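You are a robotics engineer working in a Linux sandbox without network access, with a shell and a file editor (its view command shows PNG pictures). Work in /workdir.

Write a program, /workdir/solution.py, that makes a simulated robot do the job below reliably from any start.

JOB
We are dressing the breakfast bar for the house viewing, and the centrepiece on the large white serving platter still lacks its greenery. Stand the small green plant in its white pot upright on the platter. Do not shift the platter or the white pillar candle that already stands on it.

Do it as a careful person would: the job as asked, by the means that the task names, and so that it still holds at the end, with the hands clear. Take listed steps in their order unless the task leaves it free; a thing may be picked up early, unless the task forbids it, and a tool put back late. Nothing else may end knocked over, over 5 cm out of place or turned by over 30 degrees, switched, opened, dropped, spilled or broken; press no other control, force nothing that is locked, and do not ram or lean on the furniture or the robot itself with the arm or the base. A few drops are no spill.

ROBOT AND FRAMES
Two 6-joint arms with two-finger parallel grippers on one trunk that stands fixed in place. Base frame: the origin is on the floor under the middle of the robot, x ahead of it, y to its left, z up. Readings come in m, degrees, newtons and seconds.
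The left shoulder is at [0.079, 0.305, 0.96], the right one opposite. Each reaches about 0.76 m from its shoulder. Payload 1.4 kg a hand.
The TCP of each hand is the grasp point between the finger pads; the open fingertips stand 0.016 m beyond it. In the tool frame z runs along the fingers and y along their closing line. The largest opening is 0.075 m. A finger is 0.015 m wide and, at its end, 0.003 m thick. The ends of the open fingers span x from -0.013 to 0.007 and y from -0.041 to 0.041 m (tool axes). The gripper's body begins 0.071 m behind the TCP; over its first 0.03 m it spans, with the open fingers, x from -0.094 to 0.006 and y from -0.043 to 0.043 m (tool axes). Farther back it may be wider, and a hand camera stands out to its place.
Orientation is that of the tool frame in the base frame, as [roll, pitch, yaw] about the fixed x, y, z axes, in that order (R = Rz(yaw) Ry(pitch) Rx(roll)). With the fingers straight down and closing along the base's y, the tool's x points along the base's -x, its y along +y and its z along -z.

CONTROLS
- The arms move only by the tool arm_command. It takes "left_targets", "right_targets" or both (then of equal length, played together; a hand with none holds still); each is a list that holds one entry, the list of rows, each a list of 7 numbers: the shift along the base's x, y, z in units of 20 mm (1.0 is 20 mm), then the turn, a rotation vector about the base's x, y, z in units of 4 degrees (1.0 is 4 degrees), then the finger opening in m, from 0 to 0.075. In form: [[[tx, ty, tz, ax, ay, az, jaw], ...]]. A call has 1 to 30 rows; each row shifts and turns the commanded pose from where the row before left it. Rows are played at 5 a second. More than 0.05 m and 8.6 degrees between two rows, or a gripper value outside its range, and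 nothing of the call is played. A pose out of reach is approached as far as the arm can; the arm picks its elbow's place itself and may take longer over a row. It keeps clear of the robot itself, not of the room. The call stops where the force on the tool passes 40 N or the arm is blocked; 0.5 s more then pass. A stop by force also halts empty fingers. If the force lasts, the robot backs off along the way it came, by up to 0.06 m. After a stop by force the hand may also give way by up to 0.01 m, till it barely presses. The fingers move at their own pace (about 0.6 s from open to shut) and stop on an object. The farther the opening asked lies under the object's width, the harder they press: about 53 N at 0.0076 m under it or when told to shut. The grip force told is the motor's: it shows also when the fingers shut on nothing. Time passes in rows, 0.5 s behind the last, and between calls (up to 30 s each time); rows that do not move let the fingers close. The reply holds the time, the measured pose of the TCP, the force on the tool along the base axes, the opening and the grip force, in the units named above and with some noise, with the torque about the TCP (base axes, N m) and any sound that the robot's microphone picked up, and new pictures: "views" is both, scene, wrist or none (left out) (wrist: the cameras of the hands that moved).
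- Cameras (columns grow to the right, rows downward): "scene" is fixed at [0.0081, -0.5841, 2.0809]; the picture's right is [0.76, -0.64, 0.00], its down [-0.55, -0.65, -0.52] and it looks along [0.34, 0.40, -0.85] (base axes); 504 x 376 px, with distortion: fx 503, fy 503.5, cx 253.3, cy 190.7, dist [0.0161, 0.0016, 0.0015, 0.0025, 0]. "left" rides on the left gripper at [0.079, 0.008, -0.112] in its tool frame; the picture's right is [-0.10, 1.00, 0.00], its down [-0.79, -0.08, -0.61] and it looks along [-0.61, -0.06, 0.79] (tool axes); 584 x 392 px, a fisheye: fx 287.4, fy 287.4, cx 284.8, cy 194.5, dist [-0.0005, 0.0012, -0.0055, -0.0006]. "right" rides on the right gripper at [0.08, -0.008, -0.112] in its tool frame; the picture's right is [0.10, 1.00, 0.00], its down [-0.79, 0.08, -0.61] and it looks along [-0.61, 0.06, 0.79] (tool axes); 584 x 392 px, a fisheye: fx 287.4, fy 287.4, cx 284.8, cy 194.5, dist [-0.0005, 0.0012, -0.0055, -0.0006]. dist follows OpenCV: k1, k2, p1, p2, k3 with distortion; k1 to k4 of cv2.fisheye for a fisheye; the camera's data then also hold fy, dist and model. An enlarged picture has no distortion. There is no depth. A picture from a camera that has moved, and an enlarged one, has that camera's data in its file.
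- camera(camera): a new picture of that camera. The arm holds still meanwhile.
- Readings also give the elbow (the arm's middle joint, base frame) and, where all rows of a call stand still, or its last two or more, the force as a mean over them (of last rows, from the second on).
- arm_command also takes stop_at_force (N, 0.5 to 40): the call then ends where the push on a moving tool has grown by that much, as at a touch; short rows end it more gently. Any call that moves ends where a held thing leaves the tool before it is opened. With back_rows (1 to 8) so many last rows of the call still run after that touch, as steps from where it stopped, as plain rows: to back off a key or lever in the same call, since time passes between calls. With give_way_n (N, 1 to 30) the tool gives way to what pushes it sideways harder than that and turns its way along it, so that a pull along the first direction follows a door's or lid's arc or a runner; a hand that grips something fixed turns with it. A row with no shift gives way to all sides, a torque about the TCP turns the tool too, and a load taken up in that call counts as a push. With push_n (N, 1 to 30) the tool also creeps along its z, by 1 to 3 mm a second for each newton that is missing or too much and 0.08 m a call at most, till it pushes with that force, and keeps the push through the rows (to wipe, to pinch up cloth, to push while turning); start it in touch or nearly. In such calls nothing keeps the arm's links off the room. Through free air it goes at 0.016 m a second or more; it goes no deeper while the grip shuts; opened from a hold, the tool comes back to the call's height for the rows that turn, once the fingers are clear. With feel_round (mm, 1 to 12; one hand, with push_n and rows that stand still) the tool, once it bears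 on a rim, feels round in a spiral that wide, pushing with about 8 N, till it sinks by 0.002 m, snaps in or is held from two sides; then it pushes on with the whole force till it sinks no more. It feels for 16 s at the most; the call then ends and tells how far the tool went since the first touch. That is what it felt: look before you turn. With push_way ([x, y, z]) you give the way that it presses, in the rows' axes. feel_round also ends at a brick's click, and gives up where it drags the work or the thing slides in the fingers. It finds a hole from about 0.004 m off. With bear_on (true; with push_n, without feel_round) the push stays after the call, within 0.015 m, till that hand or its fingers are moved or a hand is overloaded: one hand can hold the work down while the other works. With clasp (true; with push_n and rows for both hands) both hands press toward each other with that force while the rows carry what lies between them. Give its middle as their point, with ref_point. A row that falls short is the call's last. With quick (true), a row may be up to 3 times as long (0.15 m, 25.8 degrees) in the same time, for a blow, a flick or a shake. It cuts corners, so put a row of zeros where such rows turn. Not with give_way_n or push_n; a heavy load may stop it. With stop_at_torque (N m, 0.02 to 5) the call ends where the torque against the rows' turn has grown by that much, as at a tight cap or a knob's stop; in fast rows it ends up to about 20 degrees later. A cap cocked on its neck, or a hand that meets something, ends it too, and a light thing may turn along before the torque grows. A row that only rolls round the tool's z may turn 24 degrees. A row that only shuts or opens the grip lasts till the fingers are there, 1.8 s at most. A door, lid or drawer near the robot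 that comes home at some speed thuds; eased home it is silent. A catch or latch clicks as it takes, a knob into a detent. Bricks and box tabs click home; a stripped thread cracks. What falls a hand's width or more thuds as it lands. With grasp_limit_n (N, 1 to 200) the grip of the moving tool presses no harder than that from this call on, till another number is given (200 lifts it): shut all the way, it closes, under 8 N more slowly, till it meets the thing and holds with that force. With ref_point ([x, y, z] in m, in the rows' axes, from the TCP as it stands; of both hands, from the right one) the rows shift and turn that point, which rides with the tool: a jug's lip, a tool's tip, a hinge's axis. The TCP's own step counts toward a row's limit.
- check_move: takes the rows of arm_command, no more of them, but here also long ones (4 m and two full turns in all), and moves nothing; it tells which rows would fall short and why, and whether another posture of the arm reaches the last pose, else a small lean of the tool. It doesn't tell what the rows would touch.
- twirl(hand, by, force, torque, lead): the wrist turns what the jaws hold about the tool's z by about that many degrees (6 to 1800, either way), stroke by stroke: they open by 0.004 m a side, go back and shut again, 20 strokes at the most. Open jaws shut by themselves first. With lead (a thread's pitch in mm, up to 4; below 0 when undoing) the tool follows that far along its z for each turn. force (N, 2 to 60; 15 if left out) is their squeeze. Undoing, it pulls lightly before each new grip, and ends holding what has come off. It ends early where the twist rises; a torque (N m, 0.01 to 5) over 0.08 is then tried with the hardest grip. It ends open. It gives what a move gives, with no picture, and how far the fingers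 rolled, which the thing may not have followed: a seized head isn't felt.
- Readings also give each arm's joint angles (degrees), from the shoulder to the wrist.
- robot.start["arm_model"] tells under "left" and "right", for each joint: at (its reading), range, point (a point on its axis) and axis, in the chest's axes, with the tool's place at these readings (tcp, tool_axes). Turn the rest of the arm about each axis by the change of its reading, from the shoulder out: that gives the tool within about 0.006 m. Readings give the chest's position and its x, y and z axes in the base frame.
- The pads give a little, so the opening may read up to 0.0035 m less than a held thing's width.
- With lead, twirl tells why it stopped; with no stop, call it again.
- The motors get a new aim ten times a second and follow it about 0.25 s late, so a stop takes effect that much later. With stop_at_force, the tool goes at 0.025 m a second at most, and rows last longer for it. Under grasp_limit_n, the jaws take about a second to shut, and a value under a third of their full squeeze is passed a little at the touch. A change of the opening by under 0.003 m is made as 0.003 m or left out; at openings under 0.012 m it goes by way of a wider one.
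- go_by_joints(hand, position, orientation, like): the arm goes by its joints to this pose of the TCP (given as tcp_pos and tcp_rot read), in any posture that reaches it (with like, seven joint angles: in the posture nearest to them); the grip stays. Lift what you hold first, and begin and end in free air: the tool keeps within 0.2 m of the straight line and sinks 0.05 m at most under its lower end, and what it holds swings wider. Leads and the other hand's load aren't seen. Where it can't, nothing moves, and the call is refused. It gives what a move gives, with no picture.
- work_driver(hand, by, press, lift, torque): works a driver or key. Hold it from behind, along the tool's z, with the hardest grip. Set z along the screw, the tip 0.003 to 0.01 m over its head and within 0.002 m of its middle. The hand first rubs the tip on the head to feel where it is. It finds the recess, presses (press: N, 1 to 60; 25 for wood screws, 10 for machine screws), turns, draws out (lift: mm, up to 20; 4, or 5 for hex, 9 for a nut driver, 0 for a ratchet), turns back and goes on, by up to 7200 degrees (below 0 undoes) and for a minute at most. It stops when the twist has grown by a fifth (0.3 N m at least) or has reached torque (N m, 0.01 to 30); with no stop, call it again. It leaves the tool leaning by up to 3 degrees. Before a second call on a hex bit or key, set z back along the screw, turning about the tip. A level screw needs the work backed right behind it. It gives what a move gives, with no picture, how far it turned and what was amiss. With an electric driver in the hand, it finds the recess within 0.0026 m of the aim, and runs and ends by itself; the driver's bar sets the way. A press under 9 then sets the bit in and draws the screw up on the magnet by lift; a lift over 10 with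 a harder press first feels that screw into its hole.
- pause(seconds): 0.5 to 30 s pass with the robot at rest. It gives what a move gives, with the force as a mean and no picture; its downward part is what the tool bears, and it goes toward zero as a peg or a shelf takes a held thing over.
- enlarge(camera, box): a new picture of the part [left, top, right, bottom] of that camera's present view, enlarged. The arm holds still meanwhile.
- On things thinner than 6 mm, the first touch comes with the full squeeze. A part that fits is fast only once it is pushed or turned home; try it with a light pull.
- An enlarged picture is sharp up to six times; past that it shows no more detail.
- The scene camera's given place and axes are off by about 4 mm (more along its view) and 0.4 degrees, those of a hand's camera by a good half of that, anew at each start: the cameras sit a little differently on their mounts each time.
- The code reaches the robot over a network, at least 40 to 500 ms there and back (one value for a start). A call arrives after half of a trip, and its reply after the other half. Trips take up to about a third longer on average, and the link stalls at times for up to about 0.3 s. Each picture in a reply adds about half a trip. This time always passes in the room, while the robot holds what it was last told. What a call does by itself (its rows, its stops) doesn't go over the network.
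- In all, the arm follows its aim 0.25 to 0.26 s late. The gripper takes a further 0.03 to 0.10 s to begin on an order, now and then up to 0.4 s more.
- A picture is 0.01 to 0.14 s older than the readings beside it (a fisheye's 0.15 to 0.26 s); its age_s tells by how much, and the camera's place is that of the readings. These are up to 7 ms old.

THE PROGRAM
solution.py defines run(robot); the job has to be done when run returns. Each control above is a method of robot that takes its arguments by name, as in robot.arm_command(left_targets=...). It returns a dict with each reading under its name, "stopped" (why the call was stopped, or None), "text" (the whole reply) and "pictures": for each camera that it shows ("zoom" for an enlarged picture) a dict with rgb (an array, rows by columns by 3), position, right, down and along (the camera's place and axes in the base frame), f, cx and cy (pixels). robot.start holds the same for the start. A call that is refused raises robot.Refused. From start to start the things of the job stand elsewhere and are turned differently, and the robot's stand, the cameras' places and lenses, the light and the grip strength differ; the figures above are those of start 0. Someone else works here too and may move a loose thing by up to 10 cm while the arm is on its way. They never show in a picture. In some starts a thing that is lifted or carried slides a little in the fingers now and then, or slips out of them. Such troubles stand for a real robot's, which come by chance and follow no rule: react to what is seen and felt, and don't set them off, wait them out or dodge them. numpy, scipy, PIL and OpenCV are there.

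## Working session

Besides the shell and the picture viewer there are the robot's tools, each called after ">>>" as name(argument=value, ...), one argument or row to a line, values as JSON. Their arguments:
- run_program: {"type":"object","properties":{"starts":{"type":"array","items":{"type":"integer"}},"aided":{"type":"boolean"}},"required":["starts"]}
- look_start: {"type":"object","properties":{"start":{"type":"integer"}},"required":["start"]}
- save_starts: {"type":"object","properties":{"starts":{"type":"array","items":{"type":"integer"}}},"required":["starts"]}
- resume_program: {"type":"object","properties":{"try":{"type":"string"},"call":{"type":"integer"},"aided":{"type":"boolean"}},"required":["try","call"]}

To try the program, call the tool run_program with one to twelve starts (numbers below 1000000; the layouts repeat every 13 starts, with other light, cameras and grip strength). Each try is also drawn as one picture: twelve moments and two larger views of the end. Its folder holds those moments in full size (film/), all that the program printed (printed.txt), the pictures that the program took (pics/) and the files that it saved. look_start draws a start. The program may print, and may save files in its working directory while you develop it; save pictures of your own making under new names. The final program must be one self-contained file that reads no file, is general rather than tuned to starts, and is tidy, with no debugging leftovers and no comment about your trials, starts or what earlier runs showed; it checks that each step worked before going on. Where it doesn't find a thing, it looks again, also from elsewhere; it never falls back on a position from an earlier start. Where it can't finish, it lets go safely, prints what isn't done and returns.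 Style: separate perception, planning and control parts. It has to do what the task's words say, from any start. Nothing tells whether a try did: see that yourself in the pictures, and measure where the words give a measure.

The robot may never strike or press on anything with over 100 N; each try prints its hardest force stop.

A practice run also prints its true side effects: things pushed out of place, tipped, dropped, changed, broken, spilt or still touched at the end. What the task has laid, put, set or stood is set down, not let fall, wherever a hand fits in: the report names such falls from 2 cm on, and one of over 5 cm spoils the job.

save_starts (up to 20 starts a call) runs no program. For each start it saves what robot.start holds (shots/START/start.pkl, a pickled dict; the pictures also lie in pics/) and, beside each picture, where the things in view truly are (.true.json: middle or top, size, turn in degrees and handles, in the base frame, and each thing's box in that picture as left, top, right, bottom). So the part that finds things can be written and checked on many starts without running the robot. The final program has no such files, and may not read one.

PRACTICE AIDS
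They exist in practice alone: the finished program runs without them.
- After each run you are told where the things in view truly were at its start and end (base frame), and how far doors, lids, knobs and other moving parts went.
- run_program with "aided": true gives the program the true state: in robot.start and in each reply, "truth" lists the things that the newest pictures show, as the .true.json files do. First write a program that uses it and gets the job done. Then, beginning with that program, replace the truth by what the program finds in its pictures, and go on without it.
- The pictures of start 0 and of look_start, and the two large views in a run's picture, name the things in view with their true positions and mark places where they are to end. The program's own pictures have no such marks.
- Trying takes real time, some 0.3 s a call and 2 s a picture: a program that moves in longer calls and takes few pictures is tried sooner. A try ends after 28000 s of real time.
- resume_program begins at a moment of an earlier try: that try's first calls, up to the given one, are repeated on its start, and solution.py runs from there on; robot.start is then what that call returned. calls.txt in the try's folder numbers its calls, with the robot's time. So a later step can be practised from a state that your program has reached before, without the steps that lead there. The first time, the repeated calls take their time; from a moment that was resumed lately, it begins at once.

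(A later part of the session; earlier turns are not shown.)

View /workdir/dev/t2.png

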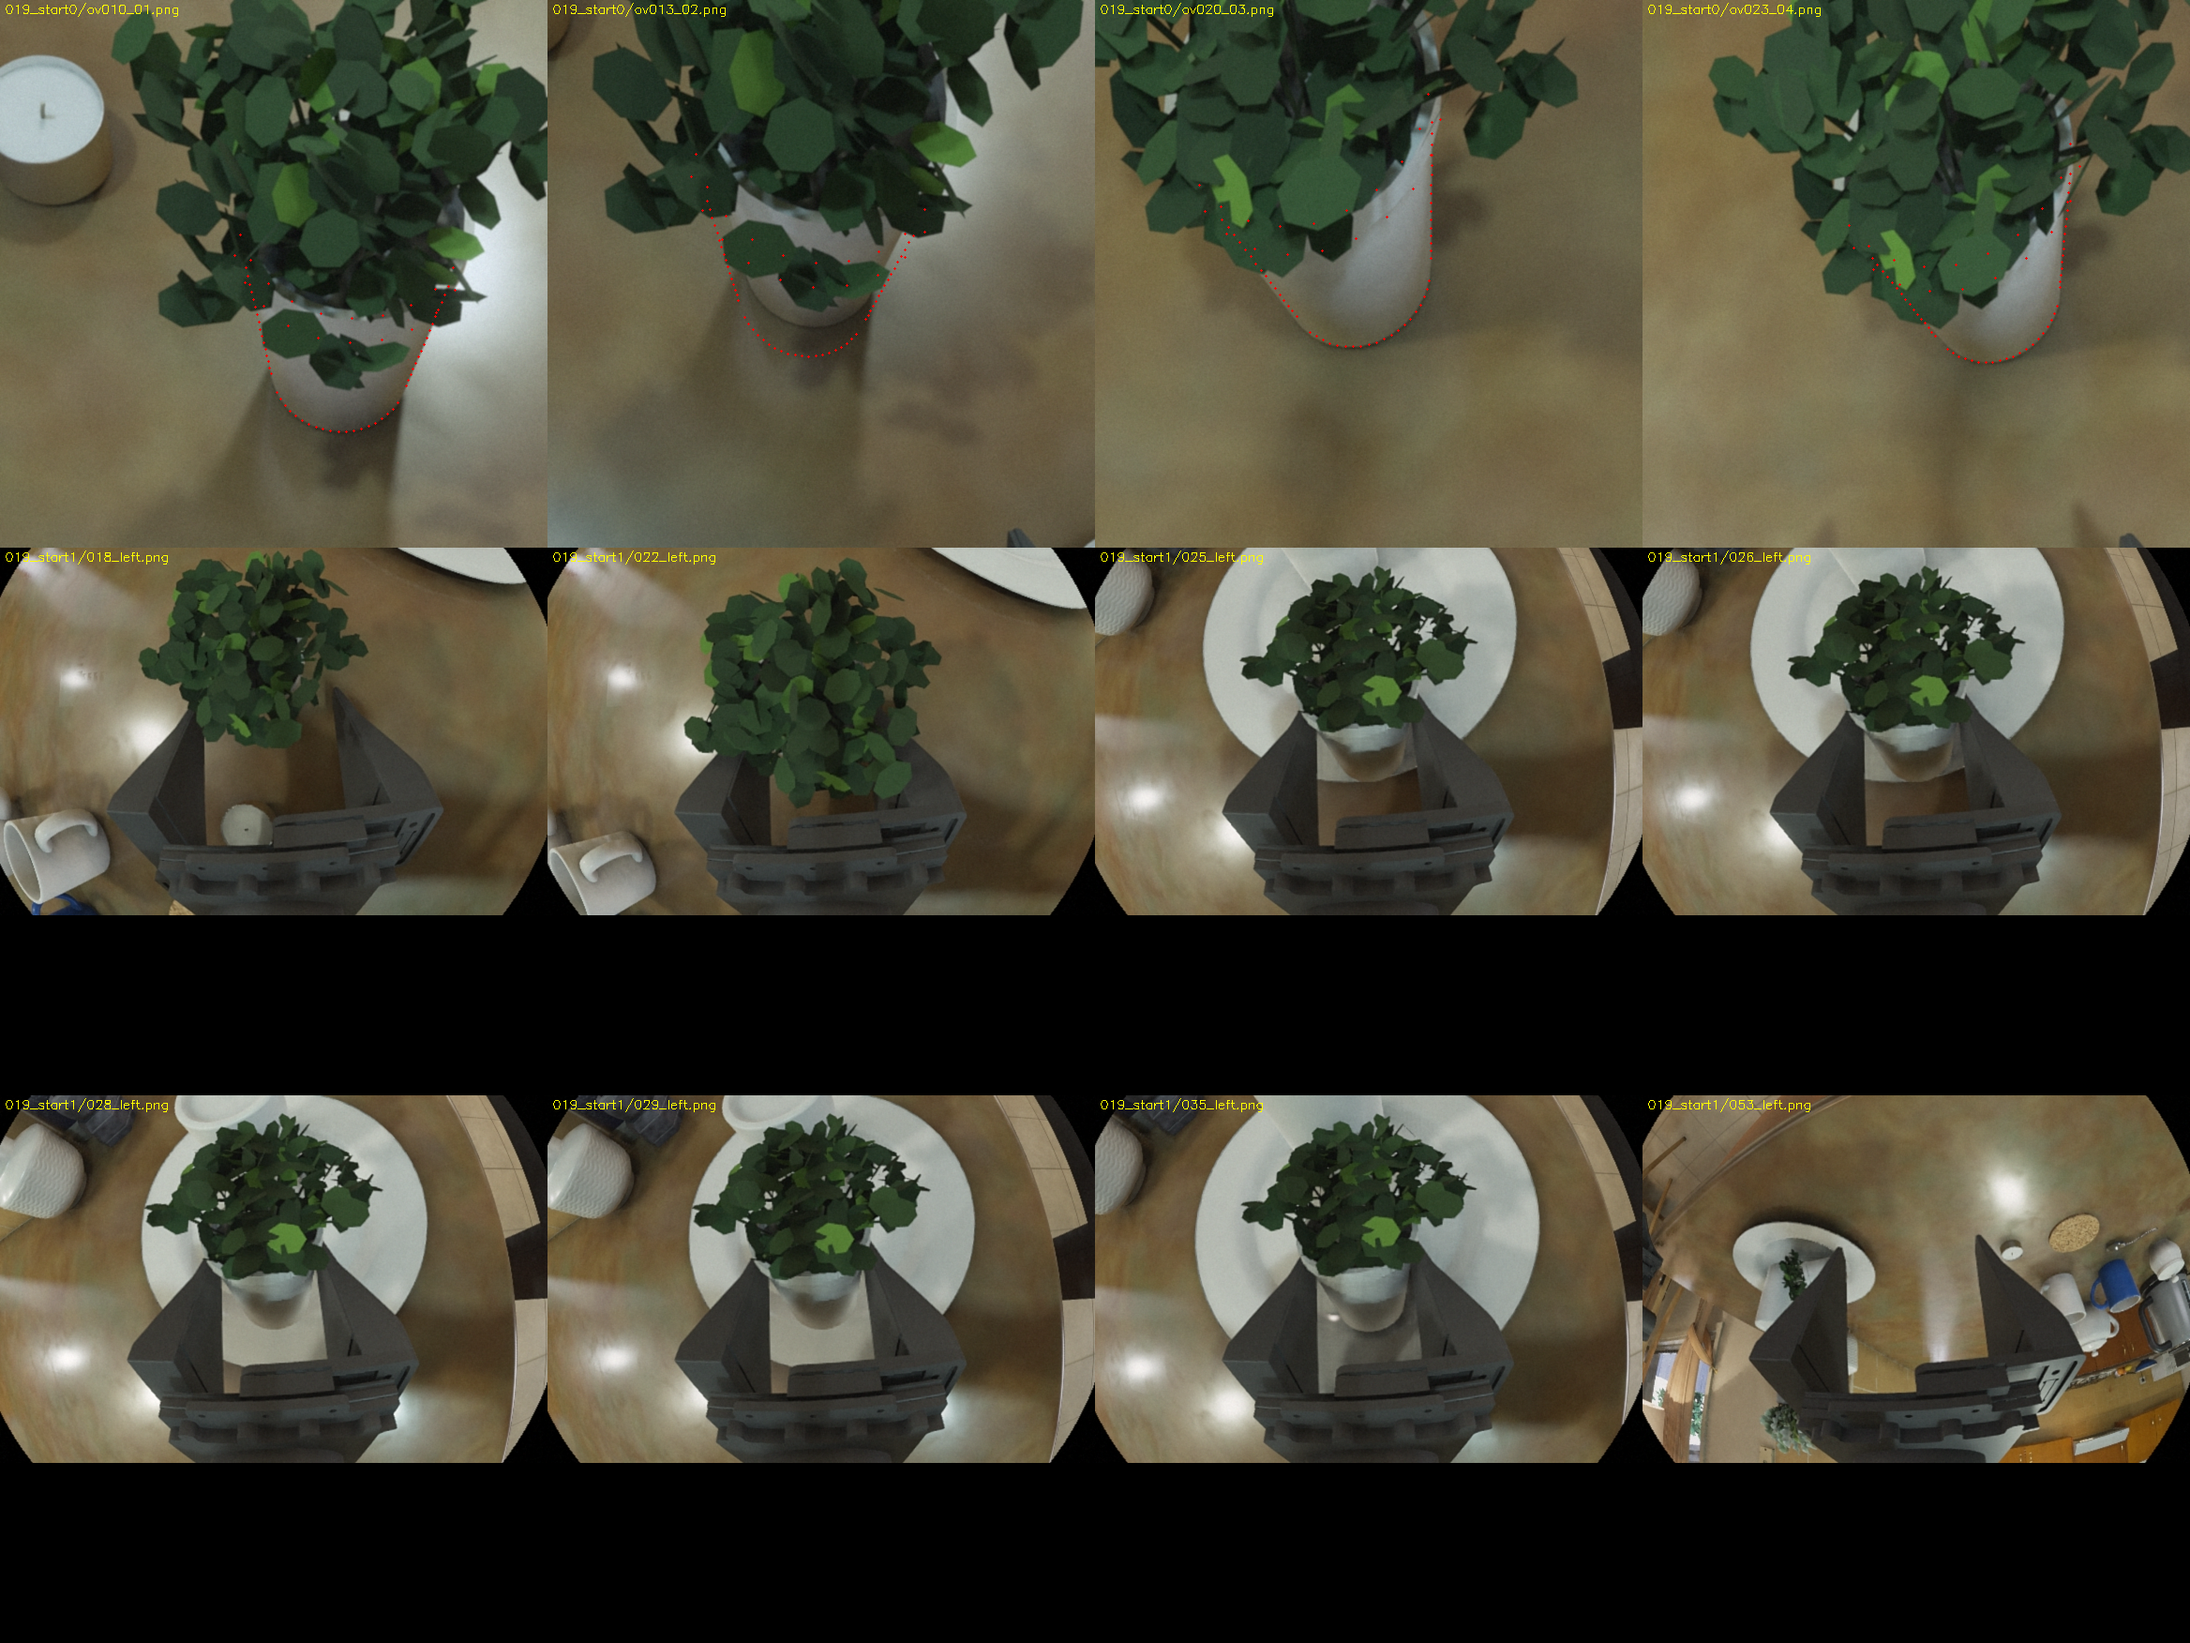

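```bash
cd /workdir && wc -l src/*.py dev/*.py && cat mk.sh && cat src/a_head.py src/b_perc.py
```

```text
   184 src/a_head.py
   339 src/b_perc.py
   150 src/b_perc2.py
   314 src/c_plan.py
   165 src/d_ctrl.py
   186 src/e_job.py
    46 dev/base.py
   116 dev/base2.py
    59 dev/calib.py
    13 dev/carve.py
    27 dev/carve2.py
    23 dev/exp1.py
    15 dev/exp10.py
    29 dev/exp11.py
     5 dev/exp12.py
    28 dev/exp13.py
    24 dev/exp2.py
    20 dev/exp3.py
    14 dev/exp4.py
     7 dev/exp5.py
    30 dev/exp6.py
    20 dev/exp7.py
    21 dev/exp8.py
    31 dev/exp9.py
    49 dev/kin.py
    52 dev/kin2.py
    30 dev/lib.py
     9 dev/meas.py
    17 dev/meas2.py
    10 dev/mont.py
     5 dev/ortho.py
    76 dev/potfit.py
     8 dev/t1.py
    20 dev/t10.py
    11 dev/t11.py
    16 dev/t12.py
    14 dev/t2.py
     8 dev/t3.py
    23 dev/t4.py
    14 dev/t5.py
    12 dev/t6.py
    18 dev/t7.py
    12 dev/t8.py
    14 dev/t9.py
    12 dev/t_fit.py
    20 dev/t_held.py
    10 dev/tile.py
    68 dev/trace.py
    30 dev/util.py
    31 dev/xbase.py
    47 dev/xbase_old.py
  2502 total
#!/bin/bash
cd /workdir; if [ -n "$1" ]; then cat src/*.py $(for n in "$@"; do echo dev/$n.py; done) > solution.py; else cat src/*.py > solution.py; fi; python3 -m py_compile solution.py
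"""Stand the small pot plant upright on the serving platter, beside the candle.

The leaves are wider than the jaws open, so the pot is pinched from the side,
under the leaves, with the fingers' straight edges up.  A plant that is out of
the placing arm's reach is handed on by way of the counter, and one that has
fallen over is stood up again.

Parts: geometry, perception, planning, control, and the job itself.
Lengths are in metres and angles in degrees unless a name says otherwise.
"""
from contextlib import suppress
from dataclasses import dataclass

import cv2
import numpy as np
from scipy.optimize import least_squares
from scipy.spatial.transform import Rotation

HANDS = ("left", "right")
UP = np.array([0.0, 0.0, 1.0])
COUNTER_Z = 0.9
JAW_OPEN = 0.075

# The pot is a tapered cup with a rounded foot and a lip; heights count from its foot.
FOOT_RADIUS, FOOT_ROUNDING = 0.01784, 0.0028
WALL_RADIUS, WALL_TOP = 0.02665, 0.0563
LIP_RADIUS, LIP_TOP = 0.0286, 0.0627
TAPER = (WALL_RADIUS - FOOT_RADIUS - FOOT_ROUNDING) / (WALL_TOP - FOOT_ROUNDING)
CROWN_HEIGHT, CROWN_RADIUS, CROWN_DEPTH = 0.089, 0.048, 0.02
CROWN_PROFILE = ((0.063, 0.072, 0.078, 0.084, 0.096, 0.102, 0.11),      # heights, and the radius at each
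                 (0.025, 0.038, 0.047, 0.049, 0.043, 0.034, 0.012))
PLANT_HEIGHT = 0.11
LYING_TILT = 72.0

PLATTER_RADIUS, WELL_RADIUS = 0.135, 0.079
RIM_Z, WELL_Z = COUNTER_Z + 0.024, COUNTER_Z + 0.005
CANDLE_RADIUS, CANDLE_TOP = 0.034, COUNTER_Z + 0.124
TRINKET_RADIUS, TRINKET_TOP = 0.019, COUNTER_Z + 0.017

NEAR_LOOK, FAR_LOOK = 0.105, 0.135      # how far from its hold a hand stands to look at the pot
TRAVEL_Z = CANDLE_TOP + 0.025
GRIP_FORCE = 35.0


# ================================================================= geometry

def unit(v):
    return v / np.maximum(np.linalg.norm(v, axis=-1, keepdims=True), 1e-12)


def dot(a, b):
    return (a * b).sum(-1)


def wrap(radians):
    return (radians + np.pi) % (2 * np.pi) - np.pi


def turn(rotation_vector):
    return Rotation.from_rotvec(rotation_vector).as_matrix()


def turn_between(start, end):
    """Rotation vector that takes one orientation to another."""
    return Rotation.from_matrix(end @ start.T).as_rotvec()


def level(heading):
    """Horizontal unit vector(s) along a compass heading."""
    a = np.radians(heading)
    return np.stack([np.cos(a), np.sin(a), 0 * a], -1)


def heading_of(v):
    return np.degrees(np.arctan2(v[..., 1], v[..., 0]))


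def tilted(tilt, heading):
    """Unit vector that leans from the vertical towards a heading."""
    return np.cos(np.radians(tilt)) * UP + np.sin(np.radians(tilt)) * level(heading)


def flat_distance(a, b):
    return np.hypot(a[..., 0] - b[..., 0], a[..., 1] - b[..., 1])


def at_height(point, z):
    return np.array([point[0], point[1], z])


def grid(reach, step):
    """Square grid of 2-D offsets."""
    ticks = np.arange(-round(reach / step), round(reach / step) + 1) * step
    return np.stack(np.meshgrid(ticks, ticks), -1).reshape(-1, 2)


@dataclass
class Pose:
    """Place and axes of a tool; both may carry leading batch dimensions."""
    p: np.ndarray
    R: np.ndarray

    def __getitem__(self, index):
        return Pose(self.p[index], self.R[index])

    def __matmul__(self, other):
        return Pose(self.p + (self.R @ other.p[..., None])[..., 0], self.R @ other.R)

    def inverse(self):
        return Pose(-self.p @ self.R, self.R.T)

    def points(self, local):
        return self.p[..., None, :] + local @ np.swapaxes(self.R, -1, -2)

    def shifted(self, shift):
        return Pose(self.p + shift, self.R)

    def turned(self, rotation_vector, pivot):
        Q = turn(rotation_vector)
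        return Pose(pivot + Q @ (self.p - pivot), Q @ self.R)

    def towards(self, other, share):
        return Pose(self.p + share * (other.p - self.p),
                    turn(share * turn_between(self.R, other.R)) @ self.R)

    def gap_to(self, other):
        """Distance and angle to another pose."""
        return (np.linalg.norm(other.p - self.p),
                np.degrees(np.linalg.norm(turn_between(self.R, other.R))))


class Kinematics:
    """Forward and closed-form inverse kinematics of one arm (joints in radians)."""

    def __init__(self, start, hand):
        model, used = start["arm_model"][hand], [0, 1, 3, 4, 5, 6]
        chest = np.array(start["chest position"])
        self.rest = np.radians(model["at"])[used]
        self.limits = np.radians(model["range"])[used]
        self.pivots = np.array(model["point"])[used] + chest
        self.axes = unit(np.array(model["axis"])[used])
        self.tool = Pose(np.array(model["tcp"]) + chest,
                         Rotation.from_matrix(np.array(model["tool_axes"]).T).as_matrix())
        pivots, axes, fingers = self.pivots, self.axes, self.tool.R[:, 2]
        self.root = pivots[0]
        meet = np.linalg.lstsq(np.stack([axes[4], -axes[5]], 1), pivots[5] - pivots[4], rcond=None)[0]
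        wrist = pivots[4] + meet[0] * axes[4]
        self.wrist_to_tool = self.tool.R.T @ (self.tool.p - wrist)
        outward = np.cross(axes[1], UP)
        chain = [(P - self.root) @ outward + 1j * P[2] for P in (*pivots[1:4], wrist)]
        self.shoulder, self.links = chain[0], np.abs(np.diff(chain))
        self.signs = np.sign([axes[0][2], -1, -1, -1, axes[4] @ np.cross(fingers, axes[1]), axes[5] @ fingers])
        self.rest_angles = self._angles(self.tool)[0]

    def _angles(self, pose):
        """Geometric joint angles, and how much stretch the elbow has left."""
        wrist = self.wrist(pose)
        out = (wrist - self.root) * [1, 1, 0]
        across = np.cross(UP, unit(out))
        y, z = pose.R[..., 1], pose.R[..., 2]
        link = np.angle(dot(z, unit(out)) + 1j * z[..., 2])
        upper, fore, last = self.links
        span = np.linalg.norm(out, axis=-1) + 1j * wrist[..., 2] - last * np.exp(1j * link) - self.shoulder
        bend = np.arccos(np.clip((np.abs(span) ** 2 - upper ** 2 - fore ** 2) / (2 * upper * fore), -1, 1))
        lift = np.angle(span) + np.arctan2(fore * np.sin(bend), upper + fore * np.cos(bend))
        y0 = unit(across - dot(across, z)[..., None] * z)
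        angles = [np.arctan2(out[..., 1], out[..., 0]), lift, -bend, link - lift + bend,
                  np.arcsin(np.clip(dot(z, across), -1, 1)), np.arctan2(dot(np.cross(y0, y), z), dot(y0, y))]
        return np.stack(angles, -1), upper + fore - np.abs(span)

    def wrist(self, pose):
        return pose.p - pose.R @ self.wrist_to_tool

    def solve(self, pose):
        angles, stretch = self._angles(pose)
        q = self.rest + self.signs * wrap(angles - self.rest_angles)
        q[..., 5] = wrap(q[..., 5])
        return q, stretch

    def pose(self, q):
        R, t = np.eye(3), np.zeros(3)
        for pivot, Q in zip(self.pivots, turn(self.axes * (q - self.rest)[:, None])):
            t, R = t + R @ (pivot - Q @ pivot), R @ Q
        return Pose(R @ self.tool.p + t, R @ self.tool.R)


# =============================================================== perception

class View:
    """One picture with its camera: projection, rays and colour measures."""

    def __init__(self, picture, doubt=None):
        self.rgb = np.asarray(picture["rgb"])
        self.size = np.array(self.rgb.shape[1::-1])
        self.eye = np.array(picture["position"], float)
        self.axes = np.array([picture["right"], picture["down"], picture["along"]], float)
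        self.focal = np.array([picture["f"], picture.get("fy", picture["f"])], float)
        self.centre = np.array([picture["cx"], picture["cy"]], float)
        self.fisheye = picture.get("model") == "fisheye"
        self.dist = picture.get("dist")
        self._doubt = doubt
        self._tones = {}
        self._leaves = None

    def doubt(self, point):
        """Columns of twists about `point`: one standard deviation each of the camera's unknown error."""
        if self._doubt is None:     # the fixed camera sets the frame; only its distance is left open
            return np.concatenate([0.012 * unit(point - self.eye), np.zeros(3)])[:, None]
        shift, spin = self._doubt[:3], self._doubt[3:]
        return np.vstack([shift + np.cross(spin.T, point).T, spin])

    def _distort(self, xy):
        if self.dist is None:
            return xy
        k, r2 = self.dist, dot(xy, xy)[..., None]
        if self.fisheye:
            return xy * (1 + r2 * (k[0] + r2 * (k[1] + r2 * (k[2] + r2 * k[3]))))
        r2 = np.minimum(r2, 4.0)
        skew = np.array([k[3], k[2]])
        return xy * (1 + r2 * (k[0] + r2 * (k[1] + r2 * k[4])) + 2 * (xy @ skew)[..., None]) + r2 * skew

    def pixel(self, points):
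        d = (points - self.eye) @ self.axes.T
        if self.fisheye:
            off = np.linalg.norm(d[..., :2], axis=-1, keepdims=True) + 1e-12
            xy = d[..., :2] / off * np.minimum(np.arctan2(off, d[..., 2:]), 1.6)
        else:
            xy = d[..., :2] / np.maximum(d[..., 2:], 1e-3)
        return self.centre + self.focal * self._distort(xy)

    def ray(self, uv):
        xy = seen = (np.asarray(uv, float) - self.centre) / self.focal
        for _ in range(4):
            xy = xy + seen - self._distort(xy)
        angle = np.linalg.norm(xy, axis=-1, keepdims=True)
        if self.fisheye:
            return np.concatenate([np.sin(angle) * unit(xy), np.cos(angle)], -1) @ self.axes
        return unit(np.concatenate([xy, np.ones_like(angle)], -1)) @ self.axes

    def on_level(self, uv, z):
        """Where the rays through these pixels meet a horizontal plane."""
        d = self.ray(uv)
        return self.eye + d * (z - self.eye[2]) / np.minimum(d[..., 2:], -1e-3)

    def scale(self, point):
        """Pixels per metre at a point."""
        side = unit(np.cross(point - self.eye, self.axes[1])) * 1e-3
        return np.linalg.norm(self.pixel(point + side) - self.pixel(point)) * 1e3

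    def shows(self, uv, margin=2):
        return ((uv >= margin) & (uv <= self.size - 1 - margin)).all(-1)

    def tones(self, blur):
        """Log brightness and two colour contrasts; their steps do not depend on the light."""
        blur = round(max(blur, 0.7), 1)
        if blur not in self._tones:
            c = np.log(cv2.GaussianBlur(self.rgb.astype(np.float32), (0, 0), blur) + 12)
            self._tones[blur] = np.dstack([c.mean(2), 2 * (c[..., 2] - c[..., 0]), 2 * (c[..., 1] - c[..., 0])])
        return self._tones[blur]

    def leaves(self):
        """Mask of leaf-green pixels."""
        if self._leaves is None:
            c = np.log(cv2.GaussianBlur(self.rgb.astype(np.float32), (0, 0), 0.8) + 4)
            over_red, over_blue = c[..., 1] - c[..., 0], c[..., 1] - c[..., 2]
            self._leaves = ((over_red > 0.14) & (over_blue > 0.12) & (over_red + over_blue > 0.4)).astype(np.float32)
        return self._leaves


def sample(image, uv):
    """Bilinear look-up at an array of pixel positions."""
    flat = uv.reshape(-1, 2).astype(np.float32)
    rows = np.resize(flat, (-(-len(flat) // 1024), 1024, 2))
    values = cv2.remap(image, rows, None, cv2.INTER_LINEAR, borderMode=cv2.BORDER_REPLICATE)
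    return values.reshape(-1, *image.shape[2:])[:len(flat)].reshape(*uv.shape[:-1], *image.shape[2:])


def edge_frames(view, points, ahead):
    """Pixels of outline points, with the outline's direction and normal in the picture."""
    uv = view.pixel(points)
    along = unit(view.pixel(ahead) - uv)
    return uv, along, np.stack([along[..., 1], -along[..., 0]], -1)


def edge_strength(tones, uv, along, normal, reach):
    """From 0 to 1: how clearly an edge runs through each pixel in the expected direction."""
    across, lengthwise = (np.linalg.norm(sample(tones, uv + reach * d) - sample(tones, uv - reach * d), axis=-1)
                          for d in (normal, along))
    step = np.maximum(across - lengthwise, 0)
    return step / (step + 0.15)


def snap_to_edges(view, points, ahead, reach):
    """The strongest edge within `reach` pixels of each outline point: pixels, normals, weights."""
    uv, along, normal = edge_frames(view, points, ahead)
    offsets = np.arange(-reach - 0.5, reach + 0.51, 0.25)
    lines = uv[:, None] + offsets[:, None] * normal[:, None]
    profile = sum(sample(view.tones(0.9), lines + k * along[:, None]) for k in (-1.5, 0, 1.5)) / 3
    slope, offsets = np.linalg.norm(profile[:, 4:] - profile[:, :-4], axis=-1), offsets[2:-2]
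    best = (slope * np.exp(-0.5 * (offsets / (0.7 * reach)) ** 2)).argmax(1)
    slope = slope[np.arange(len(best)), best]
    leafy = sample(view.leaves(), lines).mean(1) > 0.15
    return uv + offsets[best, None] * normal, normal, slope / (slope + 0.04) * view.shows(uv) * ~leafy


def fit_edges(view, outline, pivot, spread, shift, reaches):
    """Move an outline onto the picture's edges.

    The outline may shift and turn about `pivot` by `spread @ draw`, where `draw` is a priori
    standard normal.  Returns the draw, its covariance, and the share of the unhidden points that match.
    """
    scale = view.scale(pivot)
    noise = 1.0 + 6e-4 * scale

    def placed(draw):
        twist = spread @ draw
        Q = turn(twist[3:])
        eye = pivot + (view.eye - pivot - twist[:3]) @ Q
        return [pivot + twist[:3] + (P - pivot) @ Q.T for P in outline(eye)]

    def misses(draw):
        return dot(view.pixel(placed(draw)[0]) - found, normal)

    def residuals(draw):
        miss = misses(draw) / noise
        return np.concatenate([weight * np.sign(miss) * np.sqrt(np.log1p((3 * miss) ** 2)) / 3, draw])

    draw = np.linalg.pinv(spread[:3]) @ shift
    for reach in reaches:
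        found, normal, weight = snap_to_edges(view, *placed(draw), max(2.0, reach * scale))
        fit = least_squares(residuals, draw, max_nfev=12)
        draw = fit.x
    matched = (np.abs(misses(draw)) < 0.6 * noise) & (weight > 0.35)
    return draw, np.linalg.inv(fit.jac.T @ fit.jac), matched.sum() / max((weight > 0).sum(), len(weight) / 3)


def wall_radius(height):
    return FOOT_RADIUS + FOOT_ROUNDING + TAPER * (height - FOOT_ROUNDING)


@dataclass
class Plant:
    """The middle of the pot's foot, and the unit axis from there to the leaves."""
    foot: np.ndarray
    axis: np.ndarray

    BODY_POINTS = 52        # the outline's first points lie on the wall and foot, the rest on the lip

    def at(self, height):
        return self.foot + height * self.axis

    @property
    def tilt(self):
        return np.degrees(np.arccos(np.clip(self.axis[2], -1, 1)))

    @classmethod
    def resting(cls, place, axis, floor):
        """The plant with its foot over `place`, let down until it touches the floor."""
        lean = np.hypot(axis[0], axis[1])
        pot = FOOT_ROUNDING * (axis[2] - 1) - FOOT_RADIUS * lean
        crown = CROWN_HEIGHT * axis[2] - np.hypot(0.9 * CROWN_RADIUS * lean, CROWN_DEPTH * axis[2])
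        return cls(at_height(place, floor - min(pot, crown)), axis)

    def rings(self, eye):
        """A maker of points around the axis (angle 0 faces the eye), and the angle of the wall's silhouette."""
        height = (eye - self.foot) @ self.axis
        out = eye - self.at(height)
        near, side = unit(out), np.cross(self.axis, unit(out))

        def ring(radius, z, angle):
            radius, z, angle = (v[:, None] for v in np.broadcast_arrays(radius, z, angle))
            return self.foot + radius * (np.cos(angle) * near + np.sin(angle) * side) + z * self.axis

        return ring, np.arccos(np.clip(wall_radius(height) / max(np.linalg.norm(out), 1e-6), -0.95, 0.95))

    def outline(self, eye):
        """Points on the pot's visible edges, and for each a point a little farther along the edge."""
        ring, grazing = self.rings(eye)
        z, sweep = np.linspace(0.006, 0.052, 16), np.linspace(-0.85, 0.85, 20)
        points = [ring(wall_radius(z), z, side * grazing) for side in (-1, 1)]
        ahead = [ring(wall_radius(z + 1e-3), z + 1e-3, side * grazing) for side in (-1, 1)]
        from_below = (eye - self.foot) @ self.axis < 0
        arc = np.pi - sweep * (np.pi - grazing) if from_below else sweep * grazing
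        core = ring(FOOT_RADIUS, FOOT_ROUNDING, arc)
        step = ring(FOOT_RADIUS, FOOT_ROUNDING, arc + 0.05) - core
        outward = unit(np.cross(step, eye - core))
        outward *= -np.sign(dot(outward, self.at(0.03) - core))[:, None]
        points.append(core + FOOT_ROUNDING * outward)
        ahead.append(points[-1] + step)
        rim = LIP_RADIUS if (eye - self.foot) @ self.axis < LIP_TOP else LIP_RADIUS - 0.0018
        for radius, z in ((LIP_RADIUS, WALL_TOP), (rim, LIP_TOP)):
            points.append(ring(radius, z, 1.5 * sweep[::2]))
            ahead.append(ring(radius, z, 1.5 * sweep[::2] + 0.05))
        return np.vstack(points), np.vstack(ahead)

    def patches(self, eye):
        """Points that should show bare pot, and points that should show leaves."""
        ring, grazing = self.rings(eye)
        z, angle = (v.ravel() for v in np.meshgrid([0.005, 0.015, 0.025], [-0.6, 0.0, 0.6]))
        around = np.linspace(0, 2 * np.pi, 12, endpoint=False)
        return ring(wall_radius(z), z, angle * grazing), ring(0.6 * CROWN_RADIUS, CROWN_HEIGHT, around)


def match_plant(view, plant, reach, step=0.002, depths=(0.0,)):
    """Slide a plant across the line of sight to where it matches best: (score, shift)."""
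    sight = unit(plant.at(0.03) - view.eye)
    side = unit(np.cross(sight, view.axes[1]))
    shifts = grid(reach, step) @ np.array([side, np.cross(sight, side)])
    pixels = step * view.scale(plant.foot)
    tones, leaves = view.tones(0.5 * pixels), view.leaves()
    best = (-np.inf, None)
    for depth in depths:
        trial = Plant(plant.foot + depth * sight, plant.axis)
        points, ahead = trial.outline(view.eye)
        _, along, normal = edge_frames(view, points, ahead)
        uv, bare, crown = (view.pixel(P + shifts[:, None]) for P in (points, *trial.patches(view.eye)))
        hidden = np.maximum(sample(leaves, uv), ~view.shows(uv))
        strength = edge_strength(tones, uv, along, normal, max(1.2, pixels)) * (1 - hidden) + 0.2 * hidden
        greenness = np.where(view.shows(crown), sample(leaves, crown), 0.7).mean(1)
        score = (strength[:, :Plant.BODY_POINTS].mean(1) + 0.25 * strength[:, Plant.BODY_POINTS:].mean(1)
                 + 0.25 * (greenness - 1) - 0.2 * sample(leaves, bare).mean(1))
        if score.max() > best[0]:
            best = (score.max(), shifts[score.argmax()] + depth * sight)
    return best


def resting_axes(step=15):
    """The ways a plant comes to rest: standing, on its side, or on its leaves."""
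    lying = [tilted(LYING_TILT, heading) for heading in range(0, 360, step)]
    return [UP, *lying, -UP, *(tilted(162, heading) for heading in range(0, 360, 60))]


def plant_leeway(plant, slack):
    """How far a resting plant may shift and turn from an estimate (columns of twists)."""
    if plant.tilt < 30:
        return np.diag([slack, slack, 0.0005, 0.003, 0.003, 0.003])
    if plant.tilt < 120:
        return np.diag([1.5 * slack, 1.5 * slack, 0.001, 0.06, 0.06, 0.3])
    return np.diag([1.5 * slack, 1.5 * slack, 0.004, 0.2, 0.2, 0.2])


def find_crowns(view):
    """Rays to the leaf-green patches that could be the small plant on the counter, likeliest first."""
    solid = cv2.morphologyEx(view.leaves().astype(np.uint8), cv2.MORPH_CLOSE, np.ones((5, 5)))
    count, _, stats, middles = cv2.connectedComponentsWithStats(solid)
    crowns = []
    for area, middle in zip(stats[1:count, cv2.CC_STAT_AREA], middles[1:count]):
        place = view.on_level(middle, COUNTER_Z + 0.065)
        size = area / (np.pi * (0.04 * view.scale(place)) ** 2)
        if 0.2 < size < 2.5 and 0.2 < place[0] < 0.85 and abs(place[1]) < 0.65:
            crowns.append((abs(np.log(size)), middle))
    return [middle for _, middle in sorted(crowns, key=lambda crown: crown[0])]


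def resting_guesses(view, crown, floor_at):
    """The plant in each way of resting, with its leaves on the given pixel."""
    guesses = []
    for flat_axis in resting_axes():
        axis, height = flat_axis, COUNTER_Z + 0.06
        for _ in range(3):
            leaves = view.on_level(crown, height)
            place = leaves - CROWN_HEIGHT * axis
            axis = unit(flat_axis + (floor_at(leaves) - floor_at(place)) / CROWN_HEIGHT * UP)
            plant = Plant.resting(place, axis, floor_at(place))
            height = plant.at(CROWN_HEIGHT)[2]
        guesses.append(plant)
    return guesses


def swung_guesses(plant):
    """The plant as estimated and, unless it stands, swung a little about its leaves."""
    swings = [0.0] if plant.tilt < 30 else [0.0, -12.0, 12.0, -24.0, 24.0]
    axes = turn(np.radians(swings)[:, None] * UP) @ plant.axis
    return [Plant(plant.at(0.05) - 0.05 * axis, axis) for axis in axes]


def crown_offset(view, plant):
    """From where the middle of this plant's crown should be to where the leaves are seen, or None if they are not."""
    middle = plant.at(CROWN_HEIGHT)
    pixel, radius = view.pixel(middle), CROWN_RADIUS * view.scale(middle)
    kernel = cv2.getStructuringElement(cv2.MORPH_ELLIPSE, (2 * int(radius / 8) + 3,) * 2)
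    solid = cv2.morphologyEx(view.leaves().astype(np.uint8), cv2.MORPH_CLOSE, kernel)
    solid = cv2.morphologyEx(solid, cv2.MORPH_OPEN, kernel)
    outlines = [outline for outline in cv2.findContours(solid, cv2.RETR_EXTERNAL, cv2.CHAIN_APPROX_SIMPLE)[0]
                if cv2.pointPolygonTest(outline, tuple(map(float, pixel)), True) > -0.5 * radius]
    moments = max(map(cv2.moments, outlines), key=lambda m: m["m00"], default=None)
    if moments is None or moments["m00"] < 0.15 * np.pi * radius ** 2:
        return None
    ray = view.ray(np.array([moments["m10"], moments["m01"]]) / moments["m00"])
    across = plant.axis if abs(ray @ plant.axis) > 0.7 else ray
    return view.eye + ray * ((middle - view.eye) @ across) / (ray @ across) - middle


@dataclass
class Sighting:
    """A fitted thing, how well it matched, and what the fit says about the camera's error."""
    thing: object
    score: float
    matched: float
    camera_draw: np.ndarray
    camera_covariance: np.ndarray

    @property
    def sure(self):
        return self.score >= 0.42 and self.matched >= 0.6


def sight_plant(view, guesses, reach, slack=0.03, depths=(0.0,)):
    """Match each guess roughly, fit the best few closely, and keep the best of those."""
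    rough = sorted(((*match_plant(view, guess, reach, depths=depths), guess) for guess in guesses),
                   key=lambda trial: -trial[0])
    sightings = []
    for score, shift, guess in rough[:3]:
        if score < rough[0][0] - 0.15:
            break
        leeway = plant_leeway(guess, slack)
        spread = np.hstack([leeway, -view.doubt(guess.foot)])
        draw, covariance, matched = fit_edges(view, guess.outline, guess.foot, spread, shift, (0.004, 0.002, 0.0012))
        seen, actual = (Plant(guess.foot + twist[:3], turn(twist[3:]) @ guess.axis)
                        for twist in (spread @ draw, leeway @ draw[:6]))
        score = match_plant(view, seen, 0.0, step=0.001)[0] - 0.004 * draw @ draw
        sightings.append(Sighting(actual, score, matched, draw[6:], covariance[6:, 6:]))
    return max(sightings, key=lambda sighting: sighting.score)
```

```bash
cd /workdir && cat src/b_perc2.py
```

```text
@dataclass
class Round:
    """An upright round thing: the middle of its top, and its radius."""
    top: np.ndarray
    radius: float

    def rim(self, _eye=None):
        angles = np.arange(0, 360, 4)
        return self.top + self.radius * level(angles), self.top + self.radius * level(angles + 1)

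    def pillar(self, eye):
        """The top's far edge, the foot's near edge and the two sides of a pillar on the platter."""
        away = heading_of(self.top - eye)
        grazing = 90 + np.degrees(np.arcsin(min(self.radius / max(flat_distance(self.top, eye), 1e-6), 0.9)))
        arc, foot = away + np.linspace(-80, 80, 20), at_height(self.top, WELL_Z + 0.003)
        drops = np.linspace(0.008, self.top[2] - WELL_Z - 0.012, 16)[:, None] * UP
        sides = np.vstack([self.top + self.radius * level(away + side * grazing) - drops for side in (-1, 1)])
        ends = [np.vstack([self.top - 0.002 * UP + self.radius * level(angles), foot - self.radius * level(angles)])
                for angles in (arc, arc + 1)]
        return np.vstack([ends[0], sides]), np.vstack([ends[1], sides + 1e-3 * UP])


def counter_places(step, z):
    """A grid over the part of the counter that the arms can reach."""
    x, y = np.meshgrid(np.arange(0.3, 0.82, step), np.arange(-0.6, 0.6, step))
    return np.stack([x.ravel(), y.ravel(), np.full(x.size, z)], -1)


def around(point, reach, step):
    """A level grid around a point."""
    offsets = grid(reach, step)
    return point + np.column_stack([offsets, np.zeros(len(offsets))])


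def whiter_inside(view, places, inner, outer):
    """For circles about each place, at points all the way round: the step in whiteness from outer to inner."""
    spokes = level(np.arange(0, 360, 15))
    tones = view.tones(1.0)
    whiteness = tones[..., 0] + tones[..., 1] / 3
    inside, outside = (view.pixel(places[:, None] + radius * spokes) for radius in (inner, outer))
    steps = sample(whiteness, inside) - sample(whiteness, outside)
    return np.where(view.shows(inside, 0) & view.shows(outside, 0), steps, np.nan)


def sight_platter(view, places, slack):
    """The platter at the likeliest of these places, fitted by its rim; it lies within `slack` of the middle one."""
    steps = whiter_inside(view, places, PLATTER_RADIUS - 0.007, PLATTER_RADIUS + 0.007)
    scores = np.nan_to_num(np.clip(steps / 0.25, -1, 1)).mean(1)
    found = places[scores.argmax()]
    platter = Round(found if slack > 0.01 else places.mean(0), PLATTER_RADIUS)
    leeway = np.diag([slack, slack, 0.0005, 0.001, 0.001, 0.001])
    spread = np.hstack([leeway, -view.doubt(platter.top)])
    draw, covariance, matched = fit_edges(view, platter.rim, platter.top, spread, found - platter.top,
                                          (0.008, 0.004, 0.002))
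    platter = Round(platter.top + (leeway @ draw[:6])[:3], PLATTER_RADIUS)
    return Sighting(platter, scores.max(), matched, draw[6:], covariance[6:, 6:])


def sight_candle(view, platter):
    """The pillar candle on the platter, and how well it matched."""
    shifts = around(np.zeros(3), WELL_RADIUS - CANDLE_RADIUS + 0.015, 0.002)
    candle = Round(at_height(platter.top, CANDLE_TOP), CANDLE_RADIUS)
    points, ahead = candle.pillar(view.eye)
    _, along, normal = edge_frames(view, points, ahead)
    pixels = 0.0015 * view.scale(candle.top)
    strength = edge_strength(view.tones(0.5 * pixels), view.pixel(points + shifts[:, None]), along, normal,
                             max(1.2, pixels))
    scores = np.sqrt(strength).mean(1)
    return Round(candle.top + shifts[scores.argmax()], CANDLE_RADIUS), scores.max()


def find_trinkets(view, plant):
    """Small pale things on the counter, such as a tealight."""
    places = counter_places(0.004, TRINKET_TOP)
    steps = np.sort(whiter_inside(view, places, 0.5 * TRINKET_RADIUS, 1.8 * TRINKET_RADIUS), axis=1)
    seen = np.isfinite(steps).sum(1)
    scores = np.where(seen >= 9, steps[np.arange(len(steps)), seen // 6], 0.0)
    for height in np.linspace(0, CROWN_HEIGHT, 5):
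        rays = unit(places - view.eye)
        scores[np.linalg.norm(np.cross(rays, plant.at(height) - view.eye), axis=1) < LIP_RADIUS] = 0
    trinkets = []
    while scores.max() > 0.35:
        trinkets.append(Round(places[scores.argmax()], TRINKET_RADIUS))
        scores[flat_distance(places, trinkets[-1].top) < 2 * TRINKET_RADIUS] = 0
    return trinkets


class Cameras:
    """Takes the pictures, and finds things in them.  What a hand's camera sees also calibrates its arm."""

    def __init__(self, robot, arms):
        self.robot, self.arms = robot, {arm.hand: arm for arm in arms}

    def _view(self, camera, picture):
        return self.arms[camera].view(picture) if camera in self.arms else View(picture)

    def picture(self, camera):
        return self._view(camera, self.robot.camera(camera=camera)["pictures"][camera])

    def close_up(self, camera, view, point, radius):
        """An enlarged picture around a point; the view itself where enlarging would not help."""
        middle, reach = view.pixel(point), radius * view.scale(point)
        low, high = np.maximum(middle - reach, 0), np.minimum(middle + reach, view.size)
        if (high - low).min() < 20 or ((high - low) / view.size).max() > 0.6:
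            return view
        reply = self.robot.enlarge(camera=camera, box=[int(edge) for edge in (*low, *high)])
        return self._view(camera, reply["pictures"]["zoom"])

    def search_platter(self, camera):
        """The platter and its candle, or None."""
        view = self.picture(camera)
        rough = sight_platter(view, counter_places(0.007, RIM_Z), 0.03)
        if rough.score < 0.45:
            return None
        view = self.close_up(camera, view, rough.thing.top + 0.02 * UP, 0.15)
        platter = sight_platter(view, around(rough.thing.top, 0.012, 0.003), 0.03)
        candle, score = sight_candle(view, platter.thing)
        return (platter.thing, candle) if platter.score > 0.45 and score > 0.45 else None

    def search_plant(self, camera, floor_at):
        """The best sighting of the plant anywhere on the counter, or None."""
        view, sightings = self.picture(camera), []
        for crown in find_crowns(view)[:3]:
            place = view.on_level(crown, COUNTER_Z + 0.065)
            close = self.close_up(camera, view, place, 0.125)
            crown = min(find_crowns(close) or [close.pixel(place)],
                        key=lambda pixel: np.linalg.norm(pixel - close.pixel(place)))
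            sightings.append(sight_plant(close, resting_guesses(close, crown, floor_at), 0.022))
            if sightings[-1].sure:
                break
        return max(sightings, key=lambda sighting: sighting.score, default=None)

    def recheck_plant(self, arm, plant, slack):
        """The plant as a hand's camera sees it near an estimate, or None."""
        view = self.close_up(arm.hand, self.picture(arm.hand), plant.at(0.03), 0.065)
        sighting = sight_plant(view, swung_guesses(plant), 0.012 + 3 * slack, slack, depths=(-0.014, 0.0, 0.014))
        if sighting.score < 0.33 or sighting.matched < 0.5:
            return None
        arm.learn(sighting)
        return sighting.thing

    def recheck_platter(self, arm, platter):
        """Calibrate an arm on the platter's rim; tells whether the rim was seen."""
        sighting = sight_platter(self.picture(arm.hand), around(platter.top, 0.03, 0.003), 0.0005)
        seen = sighting.score > 0.2 and sighting.matched > 0.3
        if seen:
            arm.learn(sighting)
        return seen
```

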